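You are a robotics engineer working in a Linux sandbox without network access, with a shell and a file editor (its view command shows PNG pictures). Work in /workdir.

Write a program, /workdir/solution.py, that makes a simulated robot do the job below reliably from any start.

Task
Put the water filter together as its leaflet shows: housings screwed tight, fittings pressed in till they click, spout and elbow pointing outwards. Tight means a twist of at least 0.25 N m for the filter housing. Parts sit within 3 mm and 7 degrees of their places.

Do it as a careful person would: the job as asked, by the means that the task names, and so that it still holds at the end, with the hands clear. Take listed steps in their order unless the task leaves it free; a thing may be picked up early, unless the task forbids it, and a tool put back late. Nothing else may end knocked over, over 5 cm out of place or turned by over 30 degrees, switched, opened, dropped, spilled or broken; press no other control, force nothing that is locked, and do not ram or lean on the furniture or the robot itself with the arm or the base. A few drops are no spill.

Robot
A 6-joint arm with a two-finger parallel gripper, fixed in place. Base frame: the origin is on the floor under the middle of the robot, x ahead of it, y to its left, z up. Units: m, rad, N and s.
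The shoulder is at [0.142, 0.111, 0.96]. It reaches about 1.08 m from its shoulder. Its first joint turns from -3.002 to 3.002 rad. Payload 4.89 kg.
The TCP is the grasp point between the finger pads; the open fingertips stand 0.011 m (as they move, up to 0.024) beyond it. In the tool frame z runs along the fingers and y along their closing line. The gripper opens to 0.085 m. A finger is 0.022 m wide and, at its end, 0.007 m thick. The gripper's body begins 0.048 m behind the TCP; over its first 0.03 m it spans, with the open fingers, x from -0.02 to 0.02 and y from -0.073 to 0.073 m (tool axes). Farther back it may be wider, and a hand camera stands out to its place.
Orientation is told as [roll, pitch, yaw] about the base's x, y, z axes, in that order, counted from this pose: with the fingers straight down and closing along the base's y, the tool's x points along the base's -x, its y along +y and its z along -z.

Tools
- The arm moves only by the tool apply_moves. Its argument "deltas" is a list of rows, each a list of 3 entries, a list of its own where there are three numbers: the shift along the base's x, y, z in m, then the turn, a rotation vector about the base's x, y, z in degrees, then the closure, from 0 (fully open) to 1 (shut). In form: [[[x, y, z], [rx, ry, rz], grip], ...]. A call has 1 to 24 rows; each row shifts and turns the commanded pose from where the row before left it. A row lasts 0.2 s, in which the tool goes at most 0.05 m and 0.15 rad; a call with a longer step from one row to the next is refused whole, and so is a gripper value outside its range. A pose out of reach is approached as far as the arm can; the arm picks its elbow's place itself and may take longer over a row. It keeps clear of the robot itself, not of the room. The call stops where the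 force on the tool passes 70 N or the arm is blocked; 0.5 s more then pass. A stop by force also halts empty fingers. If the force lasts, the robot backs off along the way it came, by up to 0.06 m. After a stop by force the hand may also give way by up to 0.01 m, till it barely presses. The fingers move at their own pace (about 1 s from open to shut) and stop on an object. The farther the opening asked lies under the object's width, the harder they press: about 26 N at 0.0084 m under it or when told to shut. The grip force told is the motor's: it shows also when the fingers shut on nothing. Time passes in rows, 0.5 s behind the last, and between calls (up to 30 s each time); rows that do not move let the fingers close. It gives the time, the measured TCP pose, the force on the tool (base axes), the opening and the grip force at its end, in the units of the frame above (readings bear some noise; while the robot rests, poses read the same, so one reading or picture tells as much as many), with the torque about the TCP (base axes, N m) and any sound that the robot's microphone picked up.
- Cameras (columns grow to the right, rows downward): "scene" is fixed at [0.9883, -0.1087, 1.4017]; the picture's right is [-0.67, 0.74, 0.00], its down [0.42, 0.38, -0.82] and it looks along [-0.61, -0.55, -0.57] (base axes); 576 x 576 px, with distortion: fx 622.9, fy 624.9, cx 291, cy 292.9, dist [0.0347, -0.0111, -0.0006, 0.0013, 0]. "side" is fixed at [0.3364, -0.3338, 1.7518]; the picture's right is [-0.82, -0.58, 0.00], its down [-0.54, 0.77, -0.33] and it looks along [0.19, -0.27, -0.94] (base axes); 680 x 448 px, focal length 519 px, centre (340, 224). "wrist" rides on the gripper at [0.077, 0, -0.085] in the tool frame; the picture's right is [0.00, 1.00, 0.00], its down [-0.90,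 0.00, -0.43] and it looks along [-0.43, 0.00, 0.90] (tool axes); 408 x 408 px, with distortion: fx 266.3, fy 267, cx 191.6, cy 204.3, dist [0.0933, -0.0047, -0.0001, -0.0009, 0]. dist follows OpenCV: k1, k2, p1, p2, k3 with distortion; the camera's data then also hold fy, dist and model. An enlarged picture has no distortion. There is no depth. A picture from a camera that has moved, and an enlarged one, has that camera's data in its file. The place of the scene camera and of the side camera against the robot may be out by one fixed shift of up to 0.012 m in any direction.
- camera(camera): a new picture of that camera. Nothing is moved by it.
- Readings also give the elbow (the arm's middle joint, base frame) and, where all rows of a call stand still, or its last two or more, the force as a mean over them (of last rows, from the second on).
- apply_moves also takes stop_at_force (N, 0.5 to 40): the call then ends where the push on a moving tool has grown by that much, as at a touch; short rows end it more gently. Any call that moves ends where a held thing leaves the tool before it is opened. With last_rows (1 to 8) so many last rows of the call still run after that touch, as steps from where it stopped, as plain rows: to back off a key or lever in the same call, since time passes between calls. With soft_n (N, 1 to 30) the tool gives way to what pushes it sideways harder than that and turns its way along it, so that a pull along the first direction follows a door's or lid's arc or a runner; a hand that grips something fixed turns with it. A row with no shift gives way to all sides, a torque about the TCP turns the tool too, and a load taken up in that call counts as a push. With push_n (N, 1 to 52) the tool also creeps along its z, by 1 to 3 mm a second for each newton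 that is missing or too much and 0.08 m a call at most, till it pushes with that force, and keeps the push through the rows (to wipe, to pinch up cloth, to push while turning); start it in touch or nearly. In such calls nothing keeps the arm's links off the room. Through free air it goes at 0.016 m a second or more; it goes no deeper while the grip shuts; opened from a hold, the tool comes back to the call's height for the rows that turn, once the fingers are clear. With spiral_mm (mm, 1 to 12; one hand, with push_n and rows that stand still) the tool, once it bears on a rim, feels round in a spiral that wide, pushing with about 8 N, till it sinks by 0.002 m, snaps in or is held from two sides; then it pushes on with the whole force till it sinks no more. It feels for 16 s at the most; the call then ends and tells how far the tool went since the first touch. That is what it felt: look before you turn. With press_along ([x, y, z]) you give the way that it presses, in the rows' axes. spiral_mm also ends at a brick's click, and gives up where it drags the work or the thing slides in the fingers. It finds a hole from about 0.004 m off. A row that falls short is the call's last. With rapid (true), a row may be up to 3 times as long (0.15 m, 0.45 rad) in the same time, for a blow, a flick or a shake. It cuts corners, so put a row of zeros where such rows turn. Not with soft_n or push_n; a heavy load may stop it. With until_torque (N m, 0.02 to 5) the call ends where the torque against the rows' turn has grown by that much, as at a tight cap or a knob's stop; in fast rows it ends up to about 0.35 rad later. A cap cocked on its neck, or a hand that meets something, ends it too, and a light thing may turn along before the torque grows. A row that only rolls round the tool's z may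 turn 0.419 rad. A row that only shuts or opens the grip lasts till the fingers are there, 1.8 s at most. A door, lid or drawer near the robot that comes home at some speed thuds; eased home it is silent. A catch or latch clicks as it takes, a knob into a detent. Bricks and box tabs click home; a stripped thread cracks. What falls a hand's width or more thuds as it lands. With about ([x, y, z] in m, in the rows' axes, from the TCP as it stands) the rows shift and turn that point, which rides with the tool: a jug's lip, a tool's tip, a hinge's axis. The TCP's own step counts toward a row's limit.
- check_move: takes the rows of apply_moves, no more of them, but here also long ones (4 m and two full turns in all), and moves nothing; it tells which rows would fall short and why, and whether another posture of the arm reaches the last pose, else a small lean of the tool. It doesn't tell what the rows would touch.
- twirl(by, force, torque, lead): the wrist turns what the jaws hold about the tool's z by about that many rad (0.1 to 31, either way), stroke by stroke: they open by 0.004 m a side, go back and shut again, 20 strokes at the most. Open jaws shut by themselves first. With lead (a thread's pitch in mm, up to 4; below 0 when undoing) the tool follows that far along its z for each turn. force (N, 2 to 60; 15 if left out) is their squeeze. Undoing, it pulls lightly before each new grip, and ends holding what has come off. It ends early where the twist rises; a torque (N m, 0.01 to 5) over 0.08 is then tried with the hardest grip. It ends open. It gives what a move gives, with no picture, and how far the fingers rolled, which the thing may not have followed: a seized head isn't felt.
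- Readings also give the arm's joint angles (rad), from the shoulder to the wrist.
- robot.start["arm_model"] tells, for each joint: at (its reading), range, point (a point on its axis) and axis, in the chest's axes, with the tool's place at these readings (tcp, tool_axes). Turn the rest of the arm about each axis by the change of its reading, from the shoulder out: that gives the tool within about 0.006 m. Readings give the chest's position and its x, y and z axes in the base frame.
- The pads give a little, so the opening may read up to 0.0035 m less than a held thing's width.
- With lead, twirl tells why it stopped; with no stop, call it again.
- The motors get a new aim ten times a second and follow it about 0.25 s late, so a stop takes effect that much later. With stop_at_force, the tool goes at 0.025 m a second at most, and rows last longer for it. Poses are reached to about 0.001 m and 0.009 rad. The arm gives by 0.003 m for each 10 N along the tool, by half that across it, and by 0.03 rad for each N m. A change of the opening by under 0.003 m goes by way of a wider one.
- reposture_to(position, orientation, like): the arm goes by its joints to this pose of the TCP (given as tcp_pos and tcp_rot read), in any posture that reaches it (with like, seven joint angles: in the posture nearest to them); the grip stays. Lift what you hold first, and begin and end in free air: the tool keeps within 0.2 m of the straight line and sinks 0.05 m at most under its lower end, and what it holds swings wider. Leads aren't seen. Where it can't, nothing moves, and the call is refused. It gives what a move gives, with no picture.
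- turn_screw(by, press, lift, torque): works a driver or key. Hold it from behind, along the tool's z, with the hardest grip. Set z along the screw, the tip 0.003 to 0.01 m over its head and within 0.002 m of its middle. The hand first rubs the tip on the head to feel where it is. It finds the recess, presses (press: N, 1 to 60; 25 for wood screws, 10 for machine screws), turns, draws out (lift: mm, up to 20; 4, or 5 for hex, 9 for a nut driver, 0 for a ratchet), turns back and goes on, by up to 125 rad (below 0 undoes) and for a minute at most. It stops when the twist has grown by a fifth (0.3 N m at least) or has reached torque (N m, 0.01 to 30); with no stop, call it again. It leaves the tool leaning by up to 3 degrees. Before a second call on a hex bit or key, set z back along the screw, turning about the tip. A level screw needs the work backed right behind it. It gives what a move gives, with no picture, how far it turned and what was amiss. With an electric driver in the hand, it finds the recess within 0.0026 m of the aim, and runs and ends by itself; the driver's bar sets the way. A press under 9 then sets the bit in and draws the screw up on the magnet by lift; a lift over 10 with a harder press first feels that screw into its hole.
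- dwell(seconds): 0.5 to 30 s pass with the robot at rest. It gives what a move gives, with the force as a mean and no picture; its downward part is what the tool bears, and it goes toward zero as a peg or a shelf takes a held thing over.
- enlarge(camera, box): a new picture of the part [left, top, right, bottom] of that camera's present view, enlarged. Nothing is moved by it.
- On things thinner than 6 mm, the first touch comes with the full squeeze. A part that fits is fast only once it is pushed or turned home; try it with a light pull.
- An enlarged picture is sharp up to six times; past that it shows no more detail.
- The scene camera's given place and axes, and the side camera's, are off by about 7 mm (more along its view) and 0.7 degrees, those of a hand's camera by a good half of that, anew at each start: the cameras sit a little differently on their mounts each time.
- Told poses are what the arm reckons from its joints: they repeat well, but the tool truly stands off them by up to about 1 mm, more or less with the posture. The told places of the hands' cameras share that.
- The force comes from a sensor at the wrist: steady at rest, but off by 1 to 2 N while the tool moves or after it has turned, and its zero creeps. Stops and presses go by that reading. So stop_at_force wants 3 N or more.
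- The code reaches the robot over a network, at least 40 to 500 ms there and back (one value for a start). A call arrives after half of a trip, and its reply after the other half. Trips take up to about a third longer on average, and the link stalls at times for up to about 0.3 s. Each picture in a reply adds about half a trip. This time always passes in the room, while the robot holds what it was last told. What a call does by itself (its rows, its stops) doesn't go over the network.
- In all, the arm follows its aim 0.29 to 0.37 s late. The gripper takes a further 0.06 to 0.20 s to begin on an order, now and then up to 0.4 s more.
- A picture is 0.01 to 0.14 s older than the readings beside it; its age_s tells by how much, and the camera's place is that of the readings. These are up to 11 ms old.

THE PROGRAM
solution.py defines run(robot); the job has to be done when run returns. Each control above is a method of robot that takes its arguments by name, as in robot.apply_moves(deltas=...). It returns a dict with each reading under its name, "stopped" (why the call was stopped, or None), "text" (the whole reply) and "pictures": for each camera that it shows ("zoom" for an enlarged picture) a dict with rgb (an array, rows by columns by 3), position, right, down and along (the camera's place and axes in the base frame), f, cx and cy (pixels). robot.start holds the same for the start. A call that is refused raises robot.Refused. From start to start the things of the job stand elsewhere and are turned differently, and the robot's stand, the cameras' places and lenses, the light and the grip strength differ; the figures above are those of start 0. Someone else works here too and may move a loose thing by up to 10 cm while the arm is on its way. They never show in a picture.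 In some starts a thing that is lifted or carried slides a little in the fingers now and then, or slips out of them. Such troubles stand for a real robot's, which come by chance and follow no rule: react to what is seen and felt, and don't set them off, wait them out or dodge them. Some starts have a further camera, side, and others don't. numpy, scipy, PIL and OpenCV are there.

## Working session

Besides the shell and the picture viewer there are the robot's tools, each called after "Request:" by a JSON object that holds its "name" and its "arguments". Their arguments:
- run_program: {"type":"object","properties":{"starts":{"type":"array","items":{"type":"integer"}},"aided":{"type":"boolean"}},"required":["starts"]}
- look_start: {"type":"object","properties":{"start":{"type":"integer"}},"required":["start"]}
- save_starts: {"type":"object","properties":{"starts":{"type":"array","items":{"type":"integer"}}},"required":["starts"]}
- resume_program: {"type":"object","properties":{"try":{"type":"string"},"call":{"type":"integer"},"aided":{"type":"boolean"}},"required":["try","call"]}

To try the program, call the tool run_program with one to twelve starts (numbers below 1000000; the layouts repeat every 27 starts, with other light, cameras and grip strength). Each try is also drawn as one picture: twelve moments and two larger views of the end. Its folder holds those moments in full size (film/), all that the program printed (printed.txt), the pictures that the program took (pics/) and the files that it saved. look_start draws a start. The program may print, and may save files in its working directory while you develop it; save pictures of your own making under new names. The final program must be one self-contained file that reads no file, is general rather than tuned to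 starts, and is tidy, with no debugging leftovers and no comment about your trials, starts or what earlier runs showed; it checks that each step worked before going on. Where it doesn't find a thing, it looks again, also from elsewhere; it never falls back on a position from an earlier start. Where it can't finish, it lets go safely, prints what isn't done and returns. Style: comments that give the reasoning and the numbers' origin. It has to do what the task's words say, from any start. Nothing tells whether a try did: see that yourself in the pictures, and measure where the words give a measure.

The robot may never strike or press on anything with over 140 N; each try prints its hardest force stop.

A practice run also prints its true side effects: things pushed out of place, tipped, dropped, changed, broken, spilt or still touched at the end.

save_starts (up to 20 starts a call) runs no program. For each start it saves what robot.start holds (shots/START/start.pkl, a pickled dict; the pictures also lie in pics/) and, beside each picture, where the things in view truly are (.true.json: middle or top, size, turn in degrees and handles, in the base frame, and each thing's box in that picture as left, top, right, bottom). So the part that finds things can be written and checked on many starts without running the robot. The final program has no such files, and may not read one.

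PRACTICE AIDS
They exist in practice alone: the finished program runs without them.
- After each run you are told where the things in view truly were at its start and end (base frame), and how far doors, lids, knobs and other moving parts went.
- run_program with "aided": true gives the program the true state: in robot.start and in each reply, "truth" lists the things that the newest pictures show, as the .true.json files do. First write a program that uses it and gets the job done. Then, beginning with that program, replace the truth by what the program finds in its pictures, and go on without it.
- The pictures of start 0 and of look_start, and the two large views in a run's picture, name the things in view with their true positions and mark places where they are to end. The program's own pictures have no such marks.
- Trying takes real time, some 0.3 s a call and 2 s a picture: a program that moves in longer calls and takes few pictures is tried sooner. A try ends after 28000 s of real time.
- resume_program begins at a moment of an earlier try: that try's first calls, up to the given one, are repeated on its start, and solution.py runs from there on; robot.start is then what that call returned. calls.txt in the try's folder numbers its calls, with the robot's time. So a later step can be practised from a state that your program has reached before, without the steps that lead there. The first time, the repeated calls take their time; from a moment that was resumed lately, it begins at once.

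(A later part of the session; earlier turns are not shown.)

View /workdir/runs/029_start41/film.png

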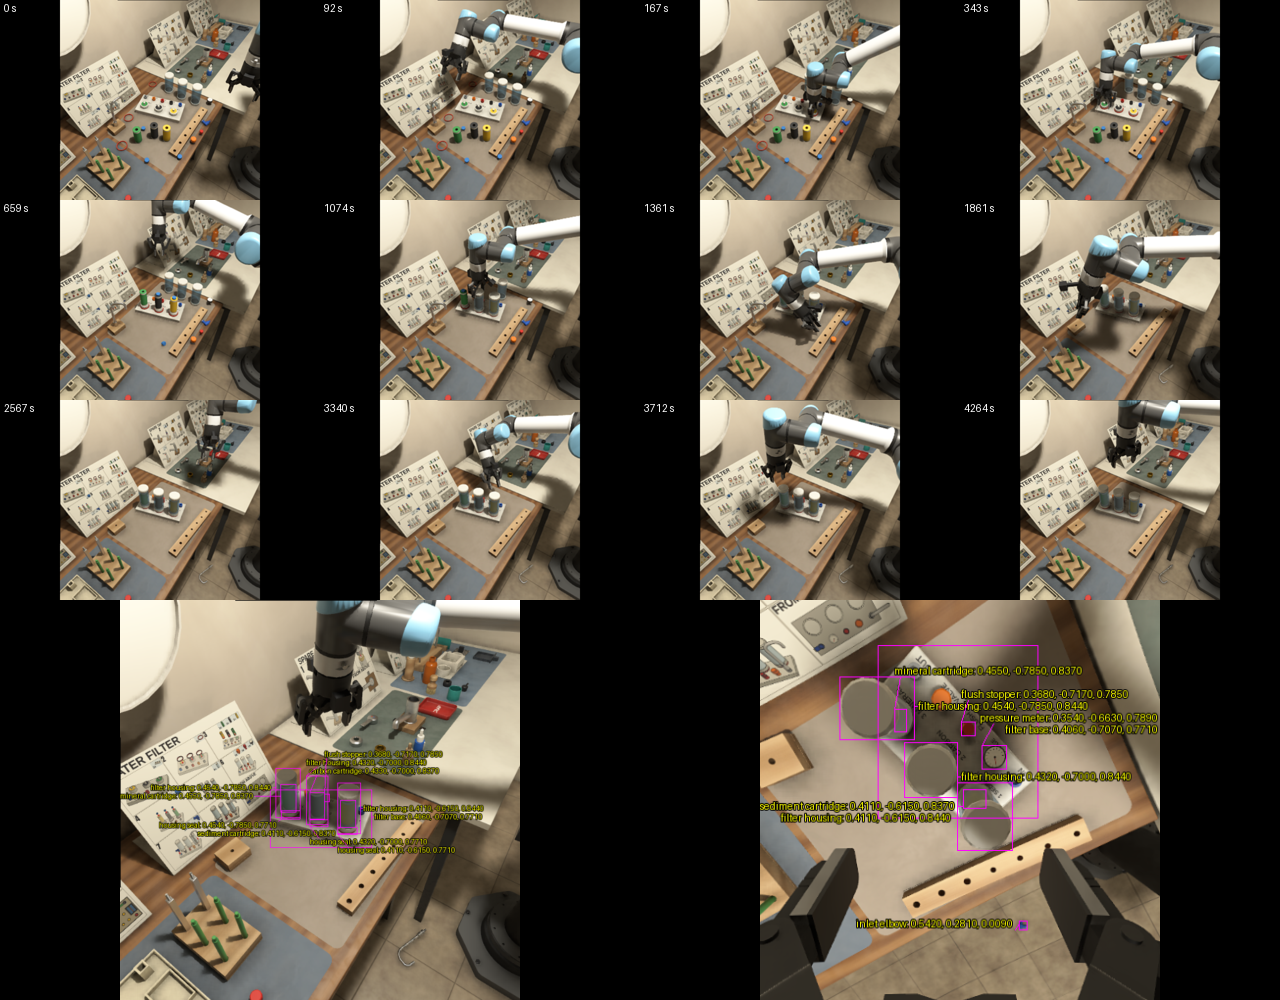

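```bash
cd /workdir/dev; ls; wc -l p*.py main.py; ls /workdir; ls /workdir/dev/runs | tail -20
```

```text
__pycache__
build.sh
cal0.npy
cal010.pkl
d1.txt
d2.txt
devrun.py
ed.py
fitshape.py
foot.pkl
lg.sh
lib0.py
m1.py
m2.py
m3.py
m4.py
m5.py
main.py
meas.py
p1_parts.py
p2_vision.py
p3_arm.py
p4_a_bench.py
p4_b_plan.py
p4_c_hand.py
p5_job.py
rec.py
scene0.pkl
scene1.pkl
scene10.pkl
scene11.pkl
scene14.pkl
scene15.pkl
scene2.pkl
scene3.pkl
scene5.pkl
scene6.pkl
scene8.pkl
scene9.pkl
scenes.pkl
spout.pkl
t_cal.py
t_calls.py
t_cand.py
t_drop.py
t_foot.py
t_map.py
t_pics.py
t_plan.py
t_pr.py
t_probe.py
t_probe2.py
t_probe3.py
t_probe4.py
t_replay.py
t_scene.py
t_search.py
t_seeds.py
t_show.py
t_sp.py
t_spout.py
t_study.py
t_sum.sh
t_top.py
t_track.py
t_watch.py
t_why.py
tools.py
x.py
   316 p1_parts.py
   510 p2_vision.py
   398 p3_arm.py
   465 p4_a_bench.py
   357 p4_b_plan.py
   277 p4_c_hand.py
   197 p5_job.py
  2520 main.py
  5040 total
dev
dev_bak1
m.png
m2.png
pics
runs
shots
solution.py
start0ls: cannot access '/workdir/dev/runs': No such file or directory
```

```bash
cd /workdir/dev; cat p5_job.py
```

```text
# --------------------------------------------------------------------------
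# The job
# --------------------------------------------------------------------------

ATTEMPTS, PATIENCE = 16, 4  # moves and retries for one part, and repeats of one trouble


def steps(bench):
    """(kind, seat) of all parts in the order of the leaflet."""
    base = bench.base
    for x, y in NECKS.values():
        yield SEAL, Seat(base, at_mm(x, y, PLATE_TOP), NECK_TOP - PLATE_TOP, 4)
    for paint, (x, y) in NECKS.items():
        yield CARTRIDGES[paint], Seat(base, at_mm(x, y, NECK_TOP), SPIGOT_TOP - NECK_TOP, 6)
    for paint in NECKS:
        cartridge = bench.things[LOOSE.index(CARTRIDGES[paint])]
        yield BUNG, Seat(cartridge, at_mm(0, 0, CARTRIDGE_TOP - BUNG_STEM), BUNG_STEM, 8)
    # A housing is first lined up over the bung, and is set down on the start of its thread.
    start = HOUSING_FOOT + THREAD
    for x, y in NECKS.values():
        yield HOUSING, Seat(base, at_mm(x, y, start), NECK_TOP - start, 4, (133,))
    # The spout's port is at the base's +x end and the elbow's at its -x end.
    for kind, paint, yaw in ((METER, 'black', None), (STOPPER, 'red', None), (VALVE, 'orange', None),
                             (SPOUT, 'steel', 0.0), (ELBOW, 'blue', math.pi)):
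        yield kind, Seat(base, at_mm(*PORTS[paint], PORT_TOP - STEM, yaw or 0.0), STEM, 10,
                         aimed=yaw is not None, clicks=True)


def is_upright(hold):
    """Whether the tool's z lies on the part's axis, as it must for screwing."""
    return hold.family[2:] == (0, 0)


class Job:
    def __init__(self, robot):
        self.robot, self.arm = robot, Arm(robot)
        self.bench = Bench(self.arm)
        self.handler = Handler(self.bench)

    def choose(self, kind, seat):
        """The loose part of a kind that is easiest to bring to a seat."""
        def cost(thing):
            move = Planner(self.bench, thing).transfer(seat)
            return (move.cost if move else 10) + 5 * len(self.bench.on_top(thing, thing.pose))

        things = [thing for thing in self.bench.loose() if thing.kind is kind]
        if not things:
            raise Trouble('it is nowhere to be seen')
        return min(things, key=cost) if len(things) > 1 else things[0]

    def blocker(self, thing, seat):
        """A loose part that lies on the thing or on its seat, or None."""
        return next(iter(self.bench.on_top(thing, thing.pose) + self.bench.on_top(thing, seat.pose)), None)

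    def make_way(self, thing, wish, spots, depth=2):
        """Put aside a loose part near the spots without which `wish(planner)` would find a
        move for the thing, or else push the thing out into the open. False if neither works."""
        bench = self.bench
        near = [other for spot in spots for other in bench.neighbours(thing, spot)] if depth else []
        count = next((count for count in range(len(near)) if wish(Planner(bench, thing, near[:count + 1]))), None)
        if count is not None and self.put_aside(
                near[count], lambda: wish(Planner(bench, thing, near[:count])), depth - 1):
            return True
        push = Planner(bench, thing).shove()
        if push:
            self.handler.shove(thing, *push)
        return push is not None

    def carry_out(self, thing, move):
        handler = self.handler
        handler.take(thing, move)
        handler.bring()
        handler.set_in()

    def put_aside(self, thing, is_clear, depth=1):
        """Move a part away, if possible to where `is_clear()` comes true. False if it cannot be moved."""
        def helps(move):
            now, thing.pose = thing.pose, move.target.pose
            clear = is_clear()
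            thing.pose = now
            return clear

        self.bench.confirm(thing)
        moves = Planner(self.bench, thing).asides()
        if not moves:
            return self.make_way(thing, Planner.asides, [thing.centre], depth)
        move = next(filter(helps, moves), moves[0])
        self.carry_out(thing, move)
        self.handler.let_go(move.target)
        return True

    def screw_down(self, thing, seat):
        """Tighten a housing that stands on its thread, with a new grip if it was held aslant."""
        if not is_upright(self.handler.move.hold):
            self.handler.let_go(self.handler.move.target)
            move = Planner(self.bench, thing).transfer(None, only=is_upright)
            if move is None:
                raise Trouble('the hand does not reach straight over it')
            self.handler.take(thing, move._replace(seat=seat))
        self.handler.screw()

    def inspect(self, thing, seat):
        """Look from aslant whether a part sits in its seat as it should. The task allows
        3 mm and 7 degrees; a part of that is left for the error of the look."""
        bench, kind, views = self.bench, thing.kind, []
        for _ in range(3):
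            view = bench.look(thing.centre, 0.19 + kind.radius, 2.4 * kind.radius + 70 * MM, 40 * DEG, views, thing)
            views.append(view)
            home, others = shifted(thing.pose, self.handler.sight(view, seat)), bench.cover(thing.centre, [thing])
            fits = [refine([view], kind, shifted(home, rise * MM * UP), SEATED, others, pivot=(0, 0, 0))
                    for rise in range(0, 21, 2)]
            score, fit = max(((match(view, kind, fit, others)[0], fit) for fit in fits), key=lambda entry: entry[0])
            turn = tilt(fit) if kind.is_round else norm(turn_between(home, fit))
            if score > FOUND and abs(fit[2, 3] - home[2, 3]) < 2.2 * MM and turn < 5 * DEG:
                return
        raise Trouble('it does not seem to sit right')

    def advance(self, kind, seat):
        """Make one move towards getting a part of a kind into a seat."""
        def wish(planner):
            return planner.towards(seat)

        bench = self.bench
        thing = self.choose(kind, seat)
        bench.confirm(thing)
        other = self.blocker(thing, seat)
        if other and self.put_aside(other, lambda: not self.blocker(thing, seat) and wish(Planner(bench, thing))):
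            return
        # What cannot be taken off a part slides off as that is lifted; a seat has to be free.
        if bench.on_top(thing, seat.pose):
            raise Trouble('something lies on its seat')
        move = wish(Planner(bench, thing))
        if move is None:
            if not self.make_way(thing, wish, [thing.centre, seat.pose[:3, 3]]):
                raise Trouble('found no way to take it')
            return
        self.carry_out(thing, move)
        if move.seat is not seat:
            self.handler.let_go(move.target)
            return
        if kind is HOUSING:
            self.screw_down(thing, seat)
        # What has clicked or is tight stays in, whatever the look shows: a pull would lift the base.
        thing.mounted = seat.filled = seat.clicks or kind is HOUSING
        self.handler.let_go(self.handler.move.target)
        if kind is HOUSING:
            bench.follow_base()
        self.inspect(thing, seat)
        thing.mounted = seat.filled = True

    def mount(self, kind, seat):
        """Get a part into a seat, starting afresh after any trouble; True if it is in."""
        troubles, upset, self.bench.mishaps = Counter(), False, []
        for _ in range(ATTEMPTS):
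            try:
                self.handler.give_back()
                self.bench.recover(kind)
                if upset:
                    self.bench.follow_base()
                upset = False
                self.advance(kind, seat)
            except (Trouble, self.robot.Refused) as trouble:
                print(f'{kind.name}: {trouble}')
                troubles[str(trouble)] += 1
                self.bench.mishaps.append(self.handler.aim)
                upset = True
            if seat.filled or PATIENCE in troubles.values():
                break
        return seat.filled

    def stand_clear(self):
        """End with the hand empty, open and well above the filter."""
        self.handler.give_back()
        self.bench.look(self.bench.base.centre, 0.42)
        self.arm.fingers(FULL_OPEN)

    def persist(self, action):
        """Do something, again if there is trouble; True if it was done."""
        for _ in range(PATIENCE):
            try:
                action()
                return True
            except (Trouble, self.robot.Refused) as trouble:
                print(trouble)
        return False


def run(robot):
    job = Job(robot)
    to_do = list(steps(job.bench))
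    if job.persist(job.bench.explore):
        while to_do and job.mount(*to_do[0]):
            to_do.pop(0)
        job.persist(job.stand_clear)
    print('Not done: ' + ', '.join(kind.name for kind, _ in to_do) if to_do else 'The filter is assembled.')
```

```bash
cd /workdir/dev; cat p4_b_plan.py
```

```text
# --------------------------------------------------------------------------
# Planning: how to hold a part so that it can be both taken and set down
# --------------------------------------------------------------------------

# The hand always comes and goes straight down and up, so only the poses at the two
# ends need checking. The arm is true to about 1 mm, and a fitted pose to 1 mm more.
SIDE_GAP, FLOOR_GAP = 2.5 * MM, 1.2 * MM
# The play between each open pad and the part, how far the hand backs out before it rises,
# and the cost of both, when taking a part and when letting go. Only the spout needs the
# later ones: fingers that close aslant on it need a wide play, and its bow overhangs them.
TAKING = ((6 * MM, 0.0, 0.0), (3.5 * MM, 0.0, 0.5), (15 * MM, 0.0, 0.3))
LEAVING = ((3.5 * MM, 0.0, 0.0), (15 * MM, 0.0, 0.3), (3.5 * MM, 55 * MM, 0.6))
LEANS = sorted({sign * lean for sign in (1, -1)
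                for lean in (0, 8, 15, 22, 30, 38, 45, 53, 60, 75, 90, 105, 120, 128, 135, 150, 165, 180)})
EASY = 4.0  # a transfer that costs more than this is worth a detour
Hold = namedtuple('Hold', 'grip tool middle family cost')
End = namedtuple('End', 'cost pose play back')
Transfer = namedtuple('Transfer', 'cost hold source target seat')


class Seat:
    """A place for a part, at `offset` in a fixture's frame. The part has to go in
    by `depth` (mm) against up to `force`, and is looked at from the heights `stations`.
    It may point any way unless it is `aimed`."""

    def __init__(self, fixture, offset, depth=0.0, force=LIGHT, stations=(), aimed=False, clicks=False):
        self.fixture, self.offset, self.depth, self.force = fixture, offset, depth * MM, force
        self.aimed, self.clicks, self.filled = aimed, clicks, False
        self.stations = [height * MM for height in (*stations, depth + 18)]

    @property
    def pose(self):
        return self.fixture.pose @ self.offset

    def turns(self, first=0.0):
        """This seat aimed eight ways, beginning with a turn of `first`."""
        return [Seat(self.fixture, self.offset @ frame(yaw=first + yaw * DEG), self.depth / MM, self.force, aimed=True)
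                for yaw in range(0, 360, 45)]

    def poses(self, kind):
        """All the poses that would do for a part."""
        if self.aimed or kind.is_round:
            return likenesses(kind, self.pose)
        return [self.pose @ frame(yaw=yaw * DEG) for yaw in range(0, 360, 15)]


def likenesses(kind, pose):
    """A pose and its turns about a round part's axis, as far as the fingers, which
    close along the part's y, stay about level."""
    if not kind.is_round:
        return [pose]
    if abs(pose[2, 2]) > 0.95:
        return [pose @ frame(yaw=yaw * DEG) for yaw in range(0, 360, 15)]
    level = heading(pose[2, :2])
    return [pose @ frame(yaw=level), pose @ frame(yaw=level + math.pi)]


def floor_under(kind, pose):
    """The height that the fingertips have to keep above. A stem may be in a hole."""
    return place(pose, kind.points)[:, 2].min() + (kind.stem if stands(pose) else 0.0)


def pinches(kind):
    """Grips across the outermost points of a lying part, from any side. They serve
    to fetch it out from beside a wall, where no finger fits for a proper grip."""
    found = []
    for rest, yaw in itertools.product(kind.lying, range(0, 180, 5)):
        turned = frame(yaw=yaw * DEG) @ rest
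        points = place(turned, kind.points) / MM
        first, second = (points[np.abs(points[:, 1] - end) < 0.3].mean(axis=0)
                         for end in (points[:, 1].min(), points[:, 1].max()))
        along, width, rise = np.abs(second - first)
        # The line between the two points has to lie well within the friction's cone.
        if math.hypot(along, rise) < 0.35 * width and along < 12 and width < 60:
            middle = (*(first + second)[:2] / 2, min(first[2], second[2]))
            axes = inv(turned) @ frame(np.multiply(middle, MM), pitch=90 * DEG)
            found.append(Grip(round(width), -along / 2 - 2, along / 2 + 2, (0,), axes, LIGHT, along + 3.5))
    return found


def stem_view(eye):
    """The cost of watching the spout's stem from a point: infinite where the bow gets in
    between, and growing as the view gets too end-on to tell the collar's edges apart."""
    bow = [(solid, np.eye(4)) for solid in SPOUT.solids[3:]]
    if hidden(eye, np.vstack([circle(25, 0, count=8), circle(10, 45, count=8)]), bow).any():
        return math.inf
    return max(0.0, 1 - norm(eye[:2]) / (75 * MM))


@lru_cache(maxsize=None)
def holds(kind):
    """All ways to hold a part. The tool leans about its closing line, and the middle
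    of the grip lies `aside` of the pads' centre line and `depth` from their tips."""
    found = []
    asides, depths = lattice((0, -4, 4, -7, 7, -9.5, 9.5), (0, 0.7, 1.5, 2.2, 3, 4.5, 6, 8, 11, 15), (0,)).T[:2]
    for number, grip in enumerate([*kind.grips, *pinches(kind)]):
        line = place(grip.axes, np.outer(np.linspace(grip.low, grip.high, 25), UP))
        length, middle, tip = grip.high - grip.low, line.mean(axis=0), fingertip(grip.width)
        spots = np.column_stack([asides, 0 * asides, tip - depths])
        proper = number < len(kind.grips)
        for azimuth, lean in itertools.product(grip.azimuths[:1] if kind.is_round else grip.azimuths,
                                              LEANS if proper else (-105, -90, -75, 75, 90, 105)):
            turned = grip.axes @ frame(yaw=azimuth * DEG, pitch=lean * DEG) @ DOWN
            watched = kind is SPOUT and grip.bears > LIGHT
            view = stem_view(middle + turned[:3, :3] @ CAMERA[:3, 3]) if watched else 0.0
            if view == math.inf:
                continue
            x, _, z = (spots[:, None] + (line - middle) @ turned[:3, :3]).T
            contacts = length * np.mean((np.abs(x) < PAD_HALF) & (z < tip) & (z > tip - PAD_LENGTH), axis=0)
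            # A long line of contact, well inside the pads, keeps a part from tipping or dropping.
            costs = 1.5 * (1 - contacts / length) + 30 * np.abs(asides) + 20 * np.maximum(0, 8 * MM - depths)
            costs += view + (0.3 * number if grip.bears > LIGHT else 1.5)
            for spot, cost in zip(spots[contacts > grip.cover], costs[contacts > grip.cover]):
                tool = shifted(turned, middle - turned[:3, :3] @ spot - turned[:3, 3])
                found.append(Hold(grip, tool, middle, (number, azimuth, lean, spot[0]), cost))
    return found


def headroom(kind, pose, hold):
    """How far the hand has to rise from a part for its fingertips to clear it."""
    tips = place(pose @ hold.tool, [(x, 0, fingertip(hold.grip.width)) for x in (-PAD_HALF, PAD_HALF)])
    return place(pose, kind.points)[:, 2].max() - tips[:, 2].min() + 12 * MM


def passes(kind, pose, hold, play, back):
    """Whether the open hand, `back` from its grip, goes straight up past the part itself.
    Since the part's place is known well, the balls can do without their margin."""
    hand = moved_balls(pose @ hold.tool @ frame(-back * UP), hand_balls(hold.grip.width + 2 * play))
    hand[:, 3] = np.maximum(0, hand[:, 3] - 3 * MM)
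    itself = Obstacles()
    itself.add_thing(Thing(kind, pose))
    return itself.gap(hand) > 1.5 * MM


@lru_cache(maxsize=None)
def hold_table(kind):
    """The holds' tool poses, widths, fingertip lengths and costs as arrays."""
    return [np.array(column) for column in zip(*(
        (hold.tool, hold.grip.width, fingertip(hold.grip.width), hold.cost) for hold in holds(kind)))]


def lean_cost(lean):
    return 0.4 * lean + 0.8 * lean ** 2


def least_lean(kind, poses, most):
    """For each hold, the least lean of the tool among the part's poses at which the
    fingertips stay off the floor; infinite if there is none up to `most`."""
    tools, widths, tips, _ = hold_table(kind)
    least = np.full(len(tools), np.inf)
    for height_row, floor in {(tuple(pose[2].round(4)), round(floor_under(kind, pose), 4)) for pose in poses}:
        x, y, z, height = (np.array(height_row) @ tools).T
        lowest = height + z * tips - np.abs(x) * PAD_HALF - np.abs(y) * (widths / 2 + 7.5 * MM)
        lean = np.arccos(np.clip(-z, -1, 1))
        least = np.where((lowest > floor + FLOOR_GAP) & (lean < most), np.minimum(least, lean), least)
    return least


class Planner:
    """Chooses grasps and places for one thing, as if the things `without` were gone.
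    Its costs are in arbitrary units; 1 is about a lean of 50 degrees, or a neighbour
    that is barely missed."""

    def __init__(self, bench, thing, without=()):
        self.bench, self.arm, self.thing, self.kind = bench, bench.arm, thing, thing.kind
        self.obstacles = bench.obstacles([thing, *without])
        self.ends = {}

    def strain(self, tool, balls, rise):
        """The cost of a tool pose for a hand of these balls; infinite where that pose,
        or the one `rise` above it, cannot be had."""
        linkage = self.arm.linkage
        angles = linkage.allowed(tool)
        if angles is None or linkage.allowed(shifted(tool, rise * UP)) is None:
            return math.inf
        hand, arm = self.arm.body(tool, angles, balls)
        if min(over_table(hand) - FLOOR_GAP + 0.1 * MM, over_table(arm)) < 0:
            return math.inf
        hand[:, 2] += SIDE_GAP - FLOOR_GAP + 0.1 * MM
        gaps = np.minimum(self.obstacles.gaps(hand), self.obstacles.gaps(arm))
        if gaps.min(initial=1) < SIDE_GAP:
            return math.inf
        # A new try should differ from one that went wrong.
        repeats = sum(norm((tool - other)[:2, 3]) < 40 * MM and norm(turn_between(tool, other)) < 20 * DEG
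                      for other in self.bench.mishaps)
        return (lean_cost(tilt(tool @ DOWN)) + np.sum(np.maximum(0, 1 - gaps / (15 * MM)) ** 2)
                + max(0.0, 0.6 - angles[2]) + 0.02 * abs(angles[5]) + 0.8 * repeats)

    def best_end(self, poses, hold, plays, rise=0.0):
        """The easiest End among the part's poses for a hold. The hand must be able to
        rise clear of the part, and at least by `rise`."""
        key = (poses[0].tobytes(), len(poses), id(hold), plays, rise)
        if key not in self.ends:
            rise, best = max(rise, headroom(self.kind, poses[0], hold)), End(math.inf, None, None, None)
            for play, back, extra in plays:
                if (best.cost < extra + lean_cost(tilt(poses[0] @ hold.tool @ DOWN))
                        or self.kind is not SPOUT and play + back > 6 * MM):
                    continue
                costs = [self.strain(pose @ hold.tool, sweep(hold.grip.width, play, back), rise) for pose in poses]
                index = np.argmin(costs)
                if costs[index] + extra < best.cost and passes(self.kind, poses[index], hold, play, back):
                    best = End(costs[index] + extra, poses[index], play, back)
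            self.ends[key] = best
        return self.ends[key]

    def transfer(self, seat, source=None, only=None):
        """The best Transfer of the part (as if at `source`) to a seat, or None. With no
        seat, the part is to stay where it is. `only` picks out the holds to try."""
        kind = self.kind
        sources = likenesses(kind, self.thing.pose if source is None else source)
        targets = seat.poses(kind) if seat else sources
        bounds = (hold_table(kind)[3] + lean_cost(least_lean(kind, sources, 62 * DEG))
                  + lean_cost(least_lean(kind, targets, 78 * DEG)))
        best, tried = Transfer(math.inf, None, None, None, seat), Counter()
        for index in np.argsort(bounds):
            hold = holds(kind)[index]
            if bounds[index] >= best.cost:
                break
            too_weak = hold.grip.bears < (seat.force if seat else math.inf)
            if tried[hold.family] == 2 or too_weak or only and not only(hold):
                continue
            tried[hold.family] += 1
            start = end = self.best_end(sources, hold, TAKING)
            cost = hold.cost + start.cost
            if seat and cost < best.cost:
                end = self.best_end(targets, hold, LEAVING, seat.stations[0])
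                cost += end.cost
            if cost < best.cost:
                best = Transfer(cost, hold, start, end, seat)
        return best if best.hold else None

    def free_spots(self):
        """Two roomy spots on the mat within easy reach, in the rack's frame."""
        ranked = []
        for spot in lattice(range(-250, 251, 20), range(50, 331, 20), (0,)):
            there = place(self.bench.rack.pose, spot)
            room = self.obstacles.gap(np.array([[*there, self.kind.radius + 10 * MM]]))
            reach = norm((there - self.arm.linkage.shoulder)[:2])
            if room > -5 * MM:
                way = norm((there - self.thing.centre)[:2])
                ranked.append((0.5 * way - 10 * room + 3 * max(0.0, reach - 0.7, 0.5 - reach), *spot))
        spots = []
        for _, *spot in sorted(ranked):
            if len(spots) < 2 and all(norm(np.subtract(spot, other)) > 120 * MM for other in spots):
                spots.append(spot)
        return spots

    @cached_property
    def perches(self):
        """Seats where the part can stand upright for a while. The rack has holes for the
        parts with a stem, and the spout has its block."""
        bench, kind = self.bench, self.kind
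        if not kind.stem:
            return [Seat(bench.rack, frame(spot)) for spot in self.free_spots()]
        sink = kind.stem / MM
        seats = [Seat(bench.rack, at_mm(x, 0, RACK_TOP - sink), sink, 6)
                 for x in (WIDE_HOLES if kind is BUNG else NARROW_HOLES)]
        if kind is SPOUT and bench.block.pose is not None:
            seats.append(Seat(bench.block, at_mm(0, 0, BLOCK_TOP - sink), sink, 6))
        obstacles = bench.obstacles([self.thing, bench.rack, bench.block])
        return [seat for seat in seats if obstacles.gap(np.array([[*seat.pose[:3, 3], 30 * MM]])) > 0]

    def beds(self, rests):
        """Seats on the mat for the part in any of these rests, turned eight ways."""
        return [Seat(self.bench.rack, frame(spot, yaw * DEG) @ rest, aimed=True)
                for spot in self.free_spots() for rest in rests for yaw in range(0, 360, 45)]

    def options(self, seats, source=None):
        """The Transfers to these seats, best first. The spout's own block holds it best."""
        return sorted(filter(None, (self.transfer(seat, source) for seat in seats)),
                      key=lambda move: (move.seat.fixture.kind is not BLOCK, move.cost))

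    def upright_way(self, seat, source=None):
        """(cost, first Transfer) of the part's way to its seat: straight there if that
        is easy, else by way of a stand for a new grip."""
        direct = self.transfer(seat, source)
        best = (direct.cost, direct) if direct else (math.inf, None)
        if best[0] > EASY:
            # The turn in which a part is easiest to stand there may not suit the next grip.
            turned = [] if self.kind.is_round else [turn for perch in self.perches for turn in perch.turns()]
            for seats in (self.perches, turned):
                for detour in self.options(seats, source):
                    onward = self.transfer(seat, detour.target.pose)
                    if onward:
                        return min(best, (detour.cost + onward.cost, detour), key=lambda way: way[0])
        return best

    def towards(self, seat):
        """The next Transfer on the part's way to its seat, or None. A part that cannot
        be stood up from where it lies is first laid out in the open. One that stands on
        its head is let go at 112 degrees: it falls back only from beyond 124."""
        move = self.upright_way(seat)[1]
        if move:
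            return move
        ways = []
        for detour in self.options(self.beds(self.kind.lying)):
            ways.append((detour.cost + self.upright_way(seat, detour.target.pose)[0], detour))
            if ways[-1][0] < detour.cost + EASY:
                break
        cost, move = min(ways, key=lambda way: way[0], default=(math.inf, None))
        if cost < math.inf:
            return move
        if tilt(self.thing.pose) > 150 * DEG:
            return next(iter(self.options(self.beds([self.kind.resting(112, 0)]))), None)
        return None

    def asides(self):
        """Transfers that get the part out of the way, best first. The spout may stay in
        its hole, with its bow turned elsewhere."""
        seats, pose = [], self.thing.pose
        for seat in self.perches:
            if norm((seat.pose - pose)[:2, 3]) > 10 * MM:
                seats.append(seat)
            elif self.kind is SPOUT:
                seats += seat.turns(heading(pose[:3, 0]) - heading(seat.pose[:3, 0]))[1:]
        return self.options(seats) or self.options(self.beds(self.kind.rests))

    def shove(self):
        """(tool pose, shift) to push a low, lying part with the shut fingertips to where it has
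        more room or is easier to reach, or at least along its wall, which turns it. None if
        there is no such way."""
        def room(shift):
            return self.obstacles.gap(moved_balls(shifted(pose, shift), self.kind.balls))

        def ease(shift):
            return room(shift) - max(0.8, norm((self.thing.centre + shift - self.arm.linkage.shoulder)[:2]))

        def behind(tool, ahead):
            while itself.gap(moved_balls(tool, hand)) < SIDE_GAP:
                tool = shifted(tool, -2 * MM * ahead)
            return tool

        pose, (low, high), hand, itself = self.thing.pose, self.thing.heights, hand_balls(0), Obstacles()
        if high - low > 60 * MM or self.kind.stem and stands(pose):
            return None
        itself.add_thing(self.thing)
        least = min(room(np.zeros(3)), 3 * MM) - 1 * MM
        shifts = [far * way for way in circle(1, 0, count=24) @ self.bench.rack.pose[:3, :3].T
                  for far in (20, 35, 80, 150) if all(room(part * way) > least for part in range(5, far + 1, 5))]
        for shift in sorted(shifts, key=lambda shift: 0.1 * norm(shift) - ease(shift)):
            # A pushed part soon swerves, so a long way is gone in strokes, with a look between.
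            ahead, ways = unit(shift), []
            stroke = (min(norm(shift), 35 * MM) + 4 * MM) * ahead
            for yaw, pitch, aside in itertools.product(range(0, 360, 45), (0, 25, -25, 45, -45), (0, 8, -8)):
                spot = self.thing.centre + aside * MM * np.cross(UP, ahead)
                tool = frame(spot, heading(ahead) + yaw * DEG, pitch * DEG) @ DOWN @ frame(-fingertip(0) * UP)
                # The tips stay under the part's middle, so that they do not ride up on it.
                lowest = TABLE + over_table(moved_balls(tool, hand))
                tool = behind(shifted(tool, (0.7 * low + 0.3 * high - lowest) * UP), ahead)
                cost = sum(self.strain(shifted(tool, part * stroke), hand, high - low + 12 * MM) for part in (0, 0.5, 1))
                ways.append((cost + 0.1 * abs(aside), len(ways), tool))
            cost, _, tool = min(ways)
            if cost < math.inf:
                return tool, stroke
        return None
```

```bash
cd /workdir/dev; cat p4_c_hand.py
```

```text
# --------------------------------------------------------------------------
# Handling: taking a part, watching it in the fingers and setting it in
# --------------------------------------------------------------------------

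SQUEEZE = 10 * MM  # the grip is at its hardest from 8.4 mm under a part's width on
WHOLE = 1.0  # a span that gives the hand camera's whole view
# Where to try next when a part has come down on the rim, as (level, closing line) in mm.
# Chamfers catch about 1.4 mm. The fingers centre a part on their closing line, while
# across it lies the camera's line of sight, along which a fit is weakest.
DIPS = ((0, 0), (1.6, 0), (-1.6, 0), (3.2, 0), (-3.2, 0), (0.8, 1.6), (-0.8, -1.6),
        (-1.6, 1.6), (1.6, -1.6), (4.8, 0), (-4.8, 0))
TIGHT = 0.4  # N m; 0.25 is asked for, and the wrist's reading is not exact
# Freedom of a part along (level, closing line, up): as the fingers shut on it
# while it rests, and later, when it can only slide down or swing between the pads.
SETTLING = (1.5 * MM, 0.5 * MM, FIXED, 0.5 * DEG, 0.5 * DEG, 2 * DEG)
SLIDING = (0.3 * MM, 0.2 * MM, 6 * MM, 0.3 * DEG, 6 * DEG, 3 * DEG)
SWINGING = (0.3 * MM, 0.2 * MM, 0.5 * MM, 0.7 * DEG, 2 * DEG, 0.5 * DEG)


class Handler:
    """Carries out one Transfer at a time."""

    def __init__(self, bench):
        self.bench, self.arm = bench, bench.arm
        self.move = None
        self.aim = bench.arm.pose  # the tool's pose at the end of the move that is under way
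        self.taken_at = None  # the tool's pose when the fingers shut
        self.in_hand = None  # the held part's pose in the tool frame
        self.first_fit = None

    @property
    def kind(self):
        return self.bench.held.kind

    def load(self):
        return np.vstack([hand_balls(self.arm.opening), moved_balls(self.in_hand, self.kind.balls)])

    def has_part(self):
        """Empty fingers shut by the whole SQUEEZE."""
        return self.arm.opening > self.move.hold.grip.width - 0.7 * SQUEEZE

    def fits(self, tool, end):
        """Whether the hand can be at a tool pose at all and open there, with no margin."""
        angles = self.arm.linkage.joints(tool)
        if angles is None:
            return False
        balls = np.vstack(self.arm.body(tool, angles, sweep(self.move.hold.grip.width, end.play)))
        return min(over_table(balls), self.bench.obstacles().gap(balls)) > -0.5 * MM

    def check_grip(self):
        if not self.has_part():
            raise Trouble('the fingers are empty')

    def look_in_hand(self):
        centre = place(self.arm.pose @ self.in_hand, self.kind.centre)
        return self.arm.picture(centre, 2.4 * self.kind.radius + 30 * MM)

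    def pad_axes(self):
        """The level direction between the pads, their closing line, and up between them."""
        closing = self.arm.pose[:3, 1]
        level = unit(np.cross(closing, UP))
        return np.column_stack([level, closing, np.cross(level, closing)])

    def fit_in_hand(self, view, in_hand, sigma, others=()):
        """The held part's pose in the tool frame, fitted to a view."""
        tool = self.arm.pose
        return inv(tool) @ refine([view], self.kind, tool @ in_hand, sigma, others, (8, 5, 3, 2),
                                  self.pad_axes(), self.move.hold.middle)

    def take(self, thing, move):
        """Come down on a part, after a last look at it from right above, and grip it."""
        arm, bench, kind, hold = self.arm, self.bench, thing.kind, move.hold
        thing.pose, self.aim = move.source.pose, move.source.pose @ hold.tool
        arm.fingers(hold.grip.width + 2 * move.source.play)
        above = headroom(kind, thing.pose, hold) * UP
        bench.go(shifted(thing.pose @ hold.tool, above))
        moved = bench.check([arm.picture(thing.centre, WHOLE)])
        if moved:
            raise Trouble(f'a {moved[0].kind.name} seems to have moved')
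        view, others = arm.picture(thing.centre, 2.4 * kind.radius + 30 * MM), bench.cover(thing.centre, [thing])
        pose = refine([view], kind, thing.pose, (2 * MM, 2 * MM, FIXED, FIXED, FIXED, 2 * DEG), others,
                      (10, 6, 3, 2), pivot=hold.middle)
        if edge_match(view, kind, pose, others)[0] < GONE:
            raise Trouble('it does not show under the hand')
        thing.pose, tool = pose, pose @ hold.tool
        arm.move(shifted(tool, above))
        if arm.feel(tool, 5) and arm.pose[2, 3] > tool[2, 3] + 1.5 * MM:
            arm.move(shifted(tool, above))
            raise Trouble('the hand met something on its way down')
        arm.fingers(hold.grip.width - SQUEEZE)
        bench.held, self.move, self.taken_at, self.in_hand = thing, move, arm.pose, inv(hold.tool)
        self.check_grip()
        view = self.look_in_hand()
        # The fingers centre the part on their closing line; otherwise it stays where it was.
        in_hand = inv(arm.pose) @ thing.pose
        in_hand[1, 3] -= place(in_hand, hold.middle)[1]
        self.in_hand = self.fit_in_hand(view, in_hand, SETTLING, others)
        self.first_fit = self.fit_in_hand(view, self.in_hand, SLIDING, others)

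    def watch(self):
        """Note how the part has slid: down as the hand is turned now, or as it was when
        it took the part. Only the change since the first fit counts, so that errors of
        the part's model cancel. A slide of 2 mm costs 0.15 or more of the match, and a
        change of light seldom 0.06. Paint is left out, since it fails in the hand's shadow."""
        def score(in_hand):
            return edge_match(view, self.kind, self.arm.pose @ in_hand)[0]

        self.check_grip()
        view, now, then = self.look_in_hand(), -self.arm.pose[2, :3], -self.taken_at[2, :3]
        sight = unit(place(self.in_hand, self.kind.centre) - CAMERA[:3, 3])
        # A slide along the line of sight does not show, so it is left to the DIPS.
        downs = [now] + [down for down in (unit(now + then), then) if down @ now < 0.97 and down @ sight < 0.9]
        fit = max((self.fit_in_hand(view, shifted(self.first_fit, drop * MM * down), SLIDING)
                   for down in downs for drop in (0, 1.5, 3, 5, 7, 10, 14)), key=score)
        unmoved = max(score(self.first_fit), score(self.in_hand)) + 0.06
        if max(score(fit), unmoved) < GONE:
            raise Trouble('it does not show in the fingers')
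        if score(fit) > unmoved:
            self.in_hand, self.first_fit = fit @ inv(self.first_fit) @ self.in_hand, fit

    def watch_foot(self, view):
        """Fit the foot of a spout that is held high up, where half a degree of swing is enough to
        miss the hole. A slide shows only in the collar's size, so each one is tried in turn."""
        def fitted(seed):
            tube = [(solid, seed) for solid in SPOUT.solids[2:]]
            fit = refine([view], SPOUT_FOOT, seed, SWINGING, tube, (5, 3, 2), self.pad_axes(), middle)
            return edge_match(view, SPOUT_FOOT, fit, tube)[0] + 0.06 * (seed is pose), fit

        pose, middle = self.arm.pose @ self.in_hand, self.move.hold.middle
        seeds = [shifted(pose, drop * MM * UP) for drop in range(-15, 16, 3)]
        seeds = [swung(seed, middle, SPOUT_FOOT.centre, (slide(view, SPOUT_FOOT, seed, 12 * MM)[1] - seed)[:3, 3])
                 for seed in seeds]
        score, fit = max(map(fitted, [pose] + seeds), key=lambda entry: entry[0])
        if score < FOUND:
            raise Trouble('its foot does not show where it should')
        self.in_hand = inv(self.arm.pose) @ fit

    def sight(self, view, seat):
        """The shift with which a view shows a seat. It holds the arm's own error at this
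        posture, which is the same for the part in the hand."""
        fixture, spot = seat.fixture, seat.offset[:3, 3]
        others = self.bench.cover(seat.pose[:3, 3], [fixture])
        if self.bench.held:
            others += posed([Thing(self.kind, self.arm.pose @ self.in_hand)])
        pose = refine([view], fixture.kind, fixture.pose, (1.5 * MM, 1.5 * MM, FIXED, FIXED, FIXED, 0.1 * DEG),
                      others, (8, 5, 3, 2), pivot=spot)
        return place(pose, spot) - place(fixture.pose, spot)

    def line_up(self, height, dip=(0, 0)):
        """Look at the part and at its seat, and bring it over the seat at a height.
        Returns the tool's pose with the part home."""
        arm, seat, target = self.arm, self.move.seat, self.move.target.pose
        self.watch()
        if seat.depth:
            view = arm.picture(seat.pose[:3, 3], 0.13)
            if self.kind is SPOUT and self.move.hold.middle[2] > 0.12:
                self.watch_foot(view)
            target = shifted(target, self.sight(view, seat) + self.pad_axes()[:, :2] @ dip * MM * (1, 1, 0))
        home = target @ inv(self.in_hand)
        if not self.fits(home, self.move.target):
            raise Trouble('it has slid too far in the fingers')
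        if arm.feel(shifted(home, height * UP), 6, 4 * MM):
            raise Trouble('it met something over its seat')
        return home

    def bring(self):
        """Lift the part gently, since its stem may be in a hole, and take it to its seat."""
        arm, move = self.arm, self.move
        out = move.source.pose[:3, 2] if stands(move.source.pose) else UP
        arm.move(shifted(arm.pose, (self.kind.stem + 5 * MM) * out), 5 * MM)
        self.check_grip()
        self.aim = move.target.pose @ move.hold.tool
        first, *later = move.seat.stations
        self.bench.go(shifted(move.target.pose, first * UP) @ inv(self.in_hand), self.load())
        for height in later:
            if arm.feel(shifted(self.line_up(first), height * UP), 5, 4 * MM):
                raise Trouble('it met something over its seat')

    def set_in(self):
        """Lower the part by feel until it is home in its seat. A harder push is kept for a
        part that is past the chamfer, since on a rim it would flip out of the fingers."""
        arm, seat = self.arm, self.move.seat
        for dip in DIPS:
            home = self.line_up(seat.depth + 4 * MM, dip)
            arm.heard = ''
            left = self.press(home, seat.force)
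            if 'snap' not in arm.heard and 0.5 * seat.depth < left < seat.depth - 2.6 * MM:
                left = self.press(home, seat.force + 4)
            is_in = left < max(0.5 * seat.depth, 3 * MM)
            if 'snap' not in arm.heard and is_in and (seat.clicks or seat.force > 6 and left > 1 * MM):
                self.press(home, 18)
            if 'snap' in arm.heard or is_in and not seat.clicks:
                return
            arm.move(shifted(home, seat.stations[-1] * UP), 5 * MM)
        raise Trouble('it does not go into its seat')

    def press(self, home, force):
        """Go down to a touch, and return how far from home that is. The aim lies deeper,
        since the arm gives by 0.3 mm for each newton and a slide may have been misjudged."""
        touched = self.arm.feel(shifted(home, -(9 + 0.3 * force) * MM * UP), force, 1.5 * MM)
        if 'snap' not in self.arm.heard:
            self.check_grip()
            if not touched:
                raise Trouble('it met nothing where its seat should be')
        return self.arm.pose[2, 3] - home[2, 3]

    def let_go(self, end):
        """Open the fingers and rise clear of the part, which rests at that End now."""
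        arm, thing, hold = self.arm, self.bench.held, self.move.hold
        self.bench.held, thing.pose = None, end.pose
        arm.fingers(max(arm.opening, hold.grip.width + 2 * end.play))
        rise = headroom(thing.kind, arm.pose @ self.in_hand, hold)
        if end.back:
            arm.move(arm.pose @ frame(-end.back * UP), 10 * MM)
        arm.move(shifted(arm.pose, rise * UP), 10 * MM)

    def origin(self):
        """The seat from which the held part was taken; its stem may have been in a hole."""
        bench, pose = self.bench, self.move.source.pose
        block = bench.block
        fixture = block if block.pose is not None and norm((block.pose - pose)[:2, 3]) < 10 * MM else bench.rack
        sunk = stands(pose) and pose[2, 3] > TABLE + 3 * MM
        return Seat(fixture, inv(fixture.pose) @ pose, sunk * self.kind.stem / MM)

    def give_back(self):
        """After trouble: put a held part back where it was taken, or note that it is gone."""
        arm, bench, thing = self.arm, self.bench, self.bench.held
        if thing is None:
            return
        try:
            self.check_grip()
            self.move = self.move._replace(target=self.move.source, seat=self.origin())
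            self.bring()
            self.set_in()
        except Trouble:
            if self.has_part():  # however it sits in the fingers, the hand itself fits there
                bench.go(shifted(self.taken_at, (self.kind.stem + 20 * MM) * UP), self.load())
                arm.feel(shifted(self.taken_at, -3 * MM * UP), 5)
        if self.has_part():
            self.let_go(self.move.source)
        else:
            bench.held, thing.pose, thing.was_at = None, None, place(arm.pose @ self.in_hand, thing.kind.centre)
            arm.fingers(self.move.hold.grip.width + 2 * self.move.source.play)

    def shove(self, thing, tool, stroke):
        """Push a part along the bench with the shut fingertips, and stop if it jams."""
        arm = self.arm
        above, self.aim = (thing.heights[1] - TABLE + 12 * MM) * UP, tool
        arm.fingers(0)
        self.bench.go(shifted(tool, above))
        if not arm.feel(tool, 5):
            arm.feel(shifted(tool, stroke), 6)
            thing.pose = shifted(thing.pose, (arm.pose - tool)[:3, 3] * (1, 1, 0))
            arm.move(shifted(arm.pose, -2 * MM * unit(stroke)))
        arm.move(shifted(arm.pose, above), 10 * MM)

    def twirl(self, by, torque):
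        """Turn the held housing on its thread. Returns how far, and whether the twist stopped it."""
        arm = self.arm
        stopped = arm.take(arm.robot.twirl(by=by, force=25, torque=torque, lead=math.copysign(PITCH, by)))
        arm.pose = arm.measured()
        arm.set_opening(arm.opening)
        return abs(arm.reply.get('fingers rolled', 0)), 'torque asked for' in str(stopped)

    def screw(self):
        """Screw the held housing down. One that binds long before the end of its thread
        is cocked; it is undone again, so that it can be lifted off for a new try."""
        full = 2 * math.pi * THREAD / PITCH
        rolled, tight = self.twirl(1.8 * full, TIGHT)
        if not tight or rolled < 0.7 * full:
            self.twirl(-min(rolled, full) - 2, 2 * TIGHT)
            self.let_go(self.move.target)
            raise Trouble(f'it did not get tight as it should, after {rolled:.1f} rad')
        end = self.move.target
        self.move = self.move._replace(target=end._replace(pose=shifted(end.pose, -THREAD * MM * UP)))
```

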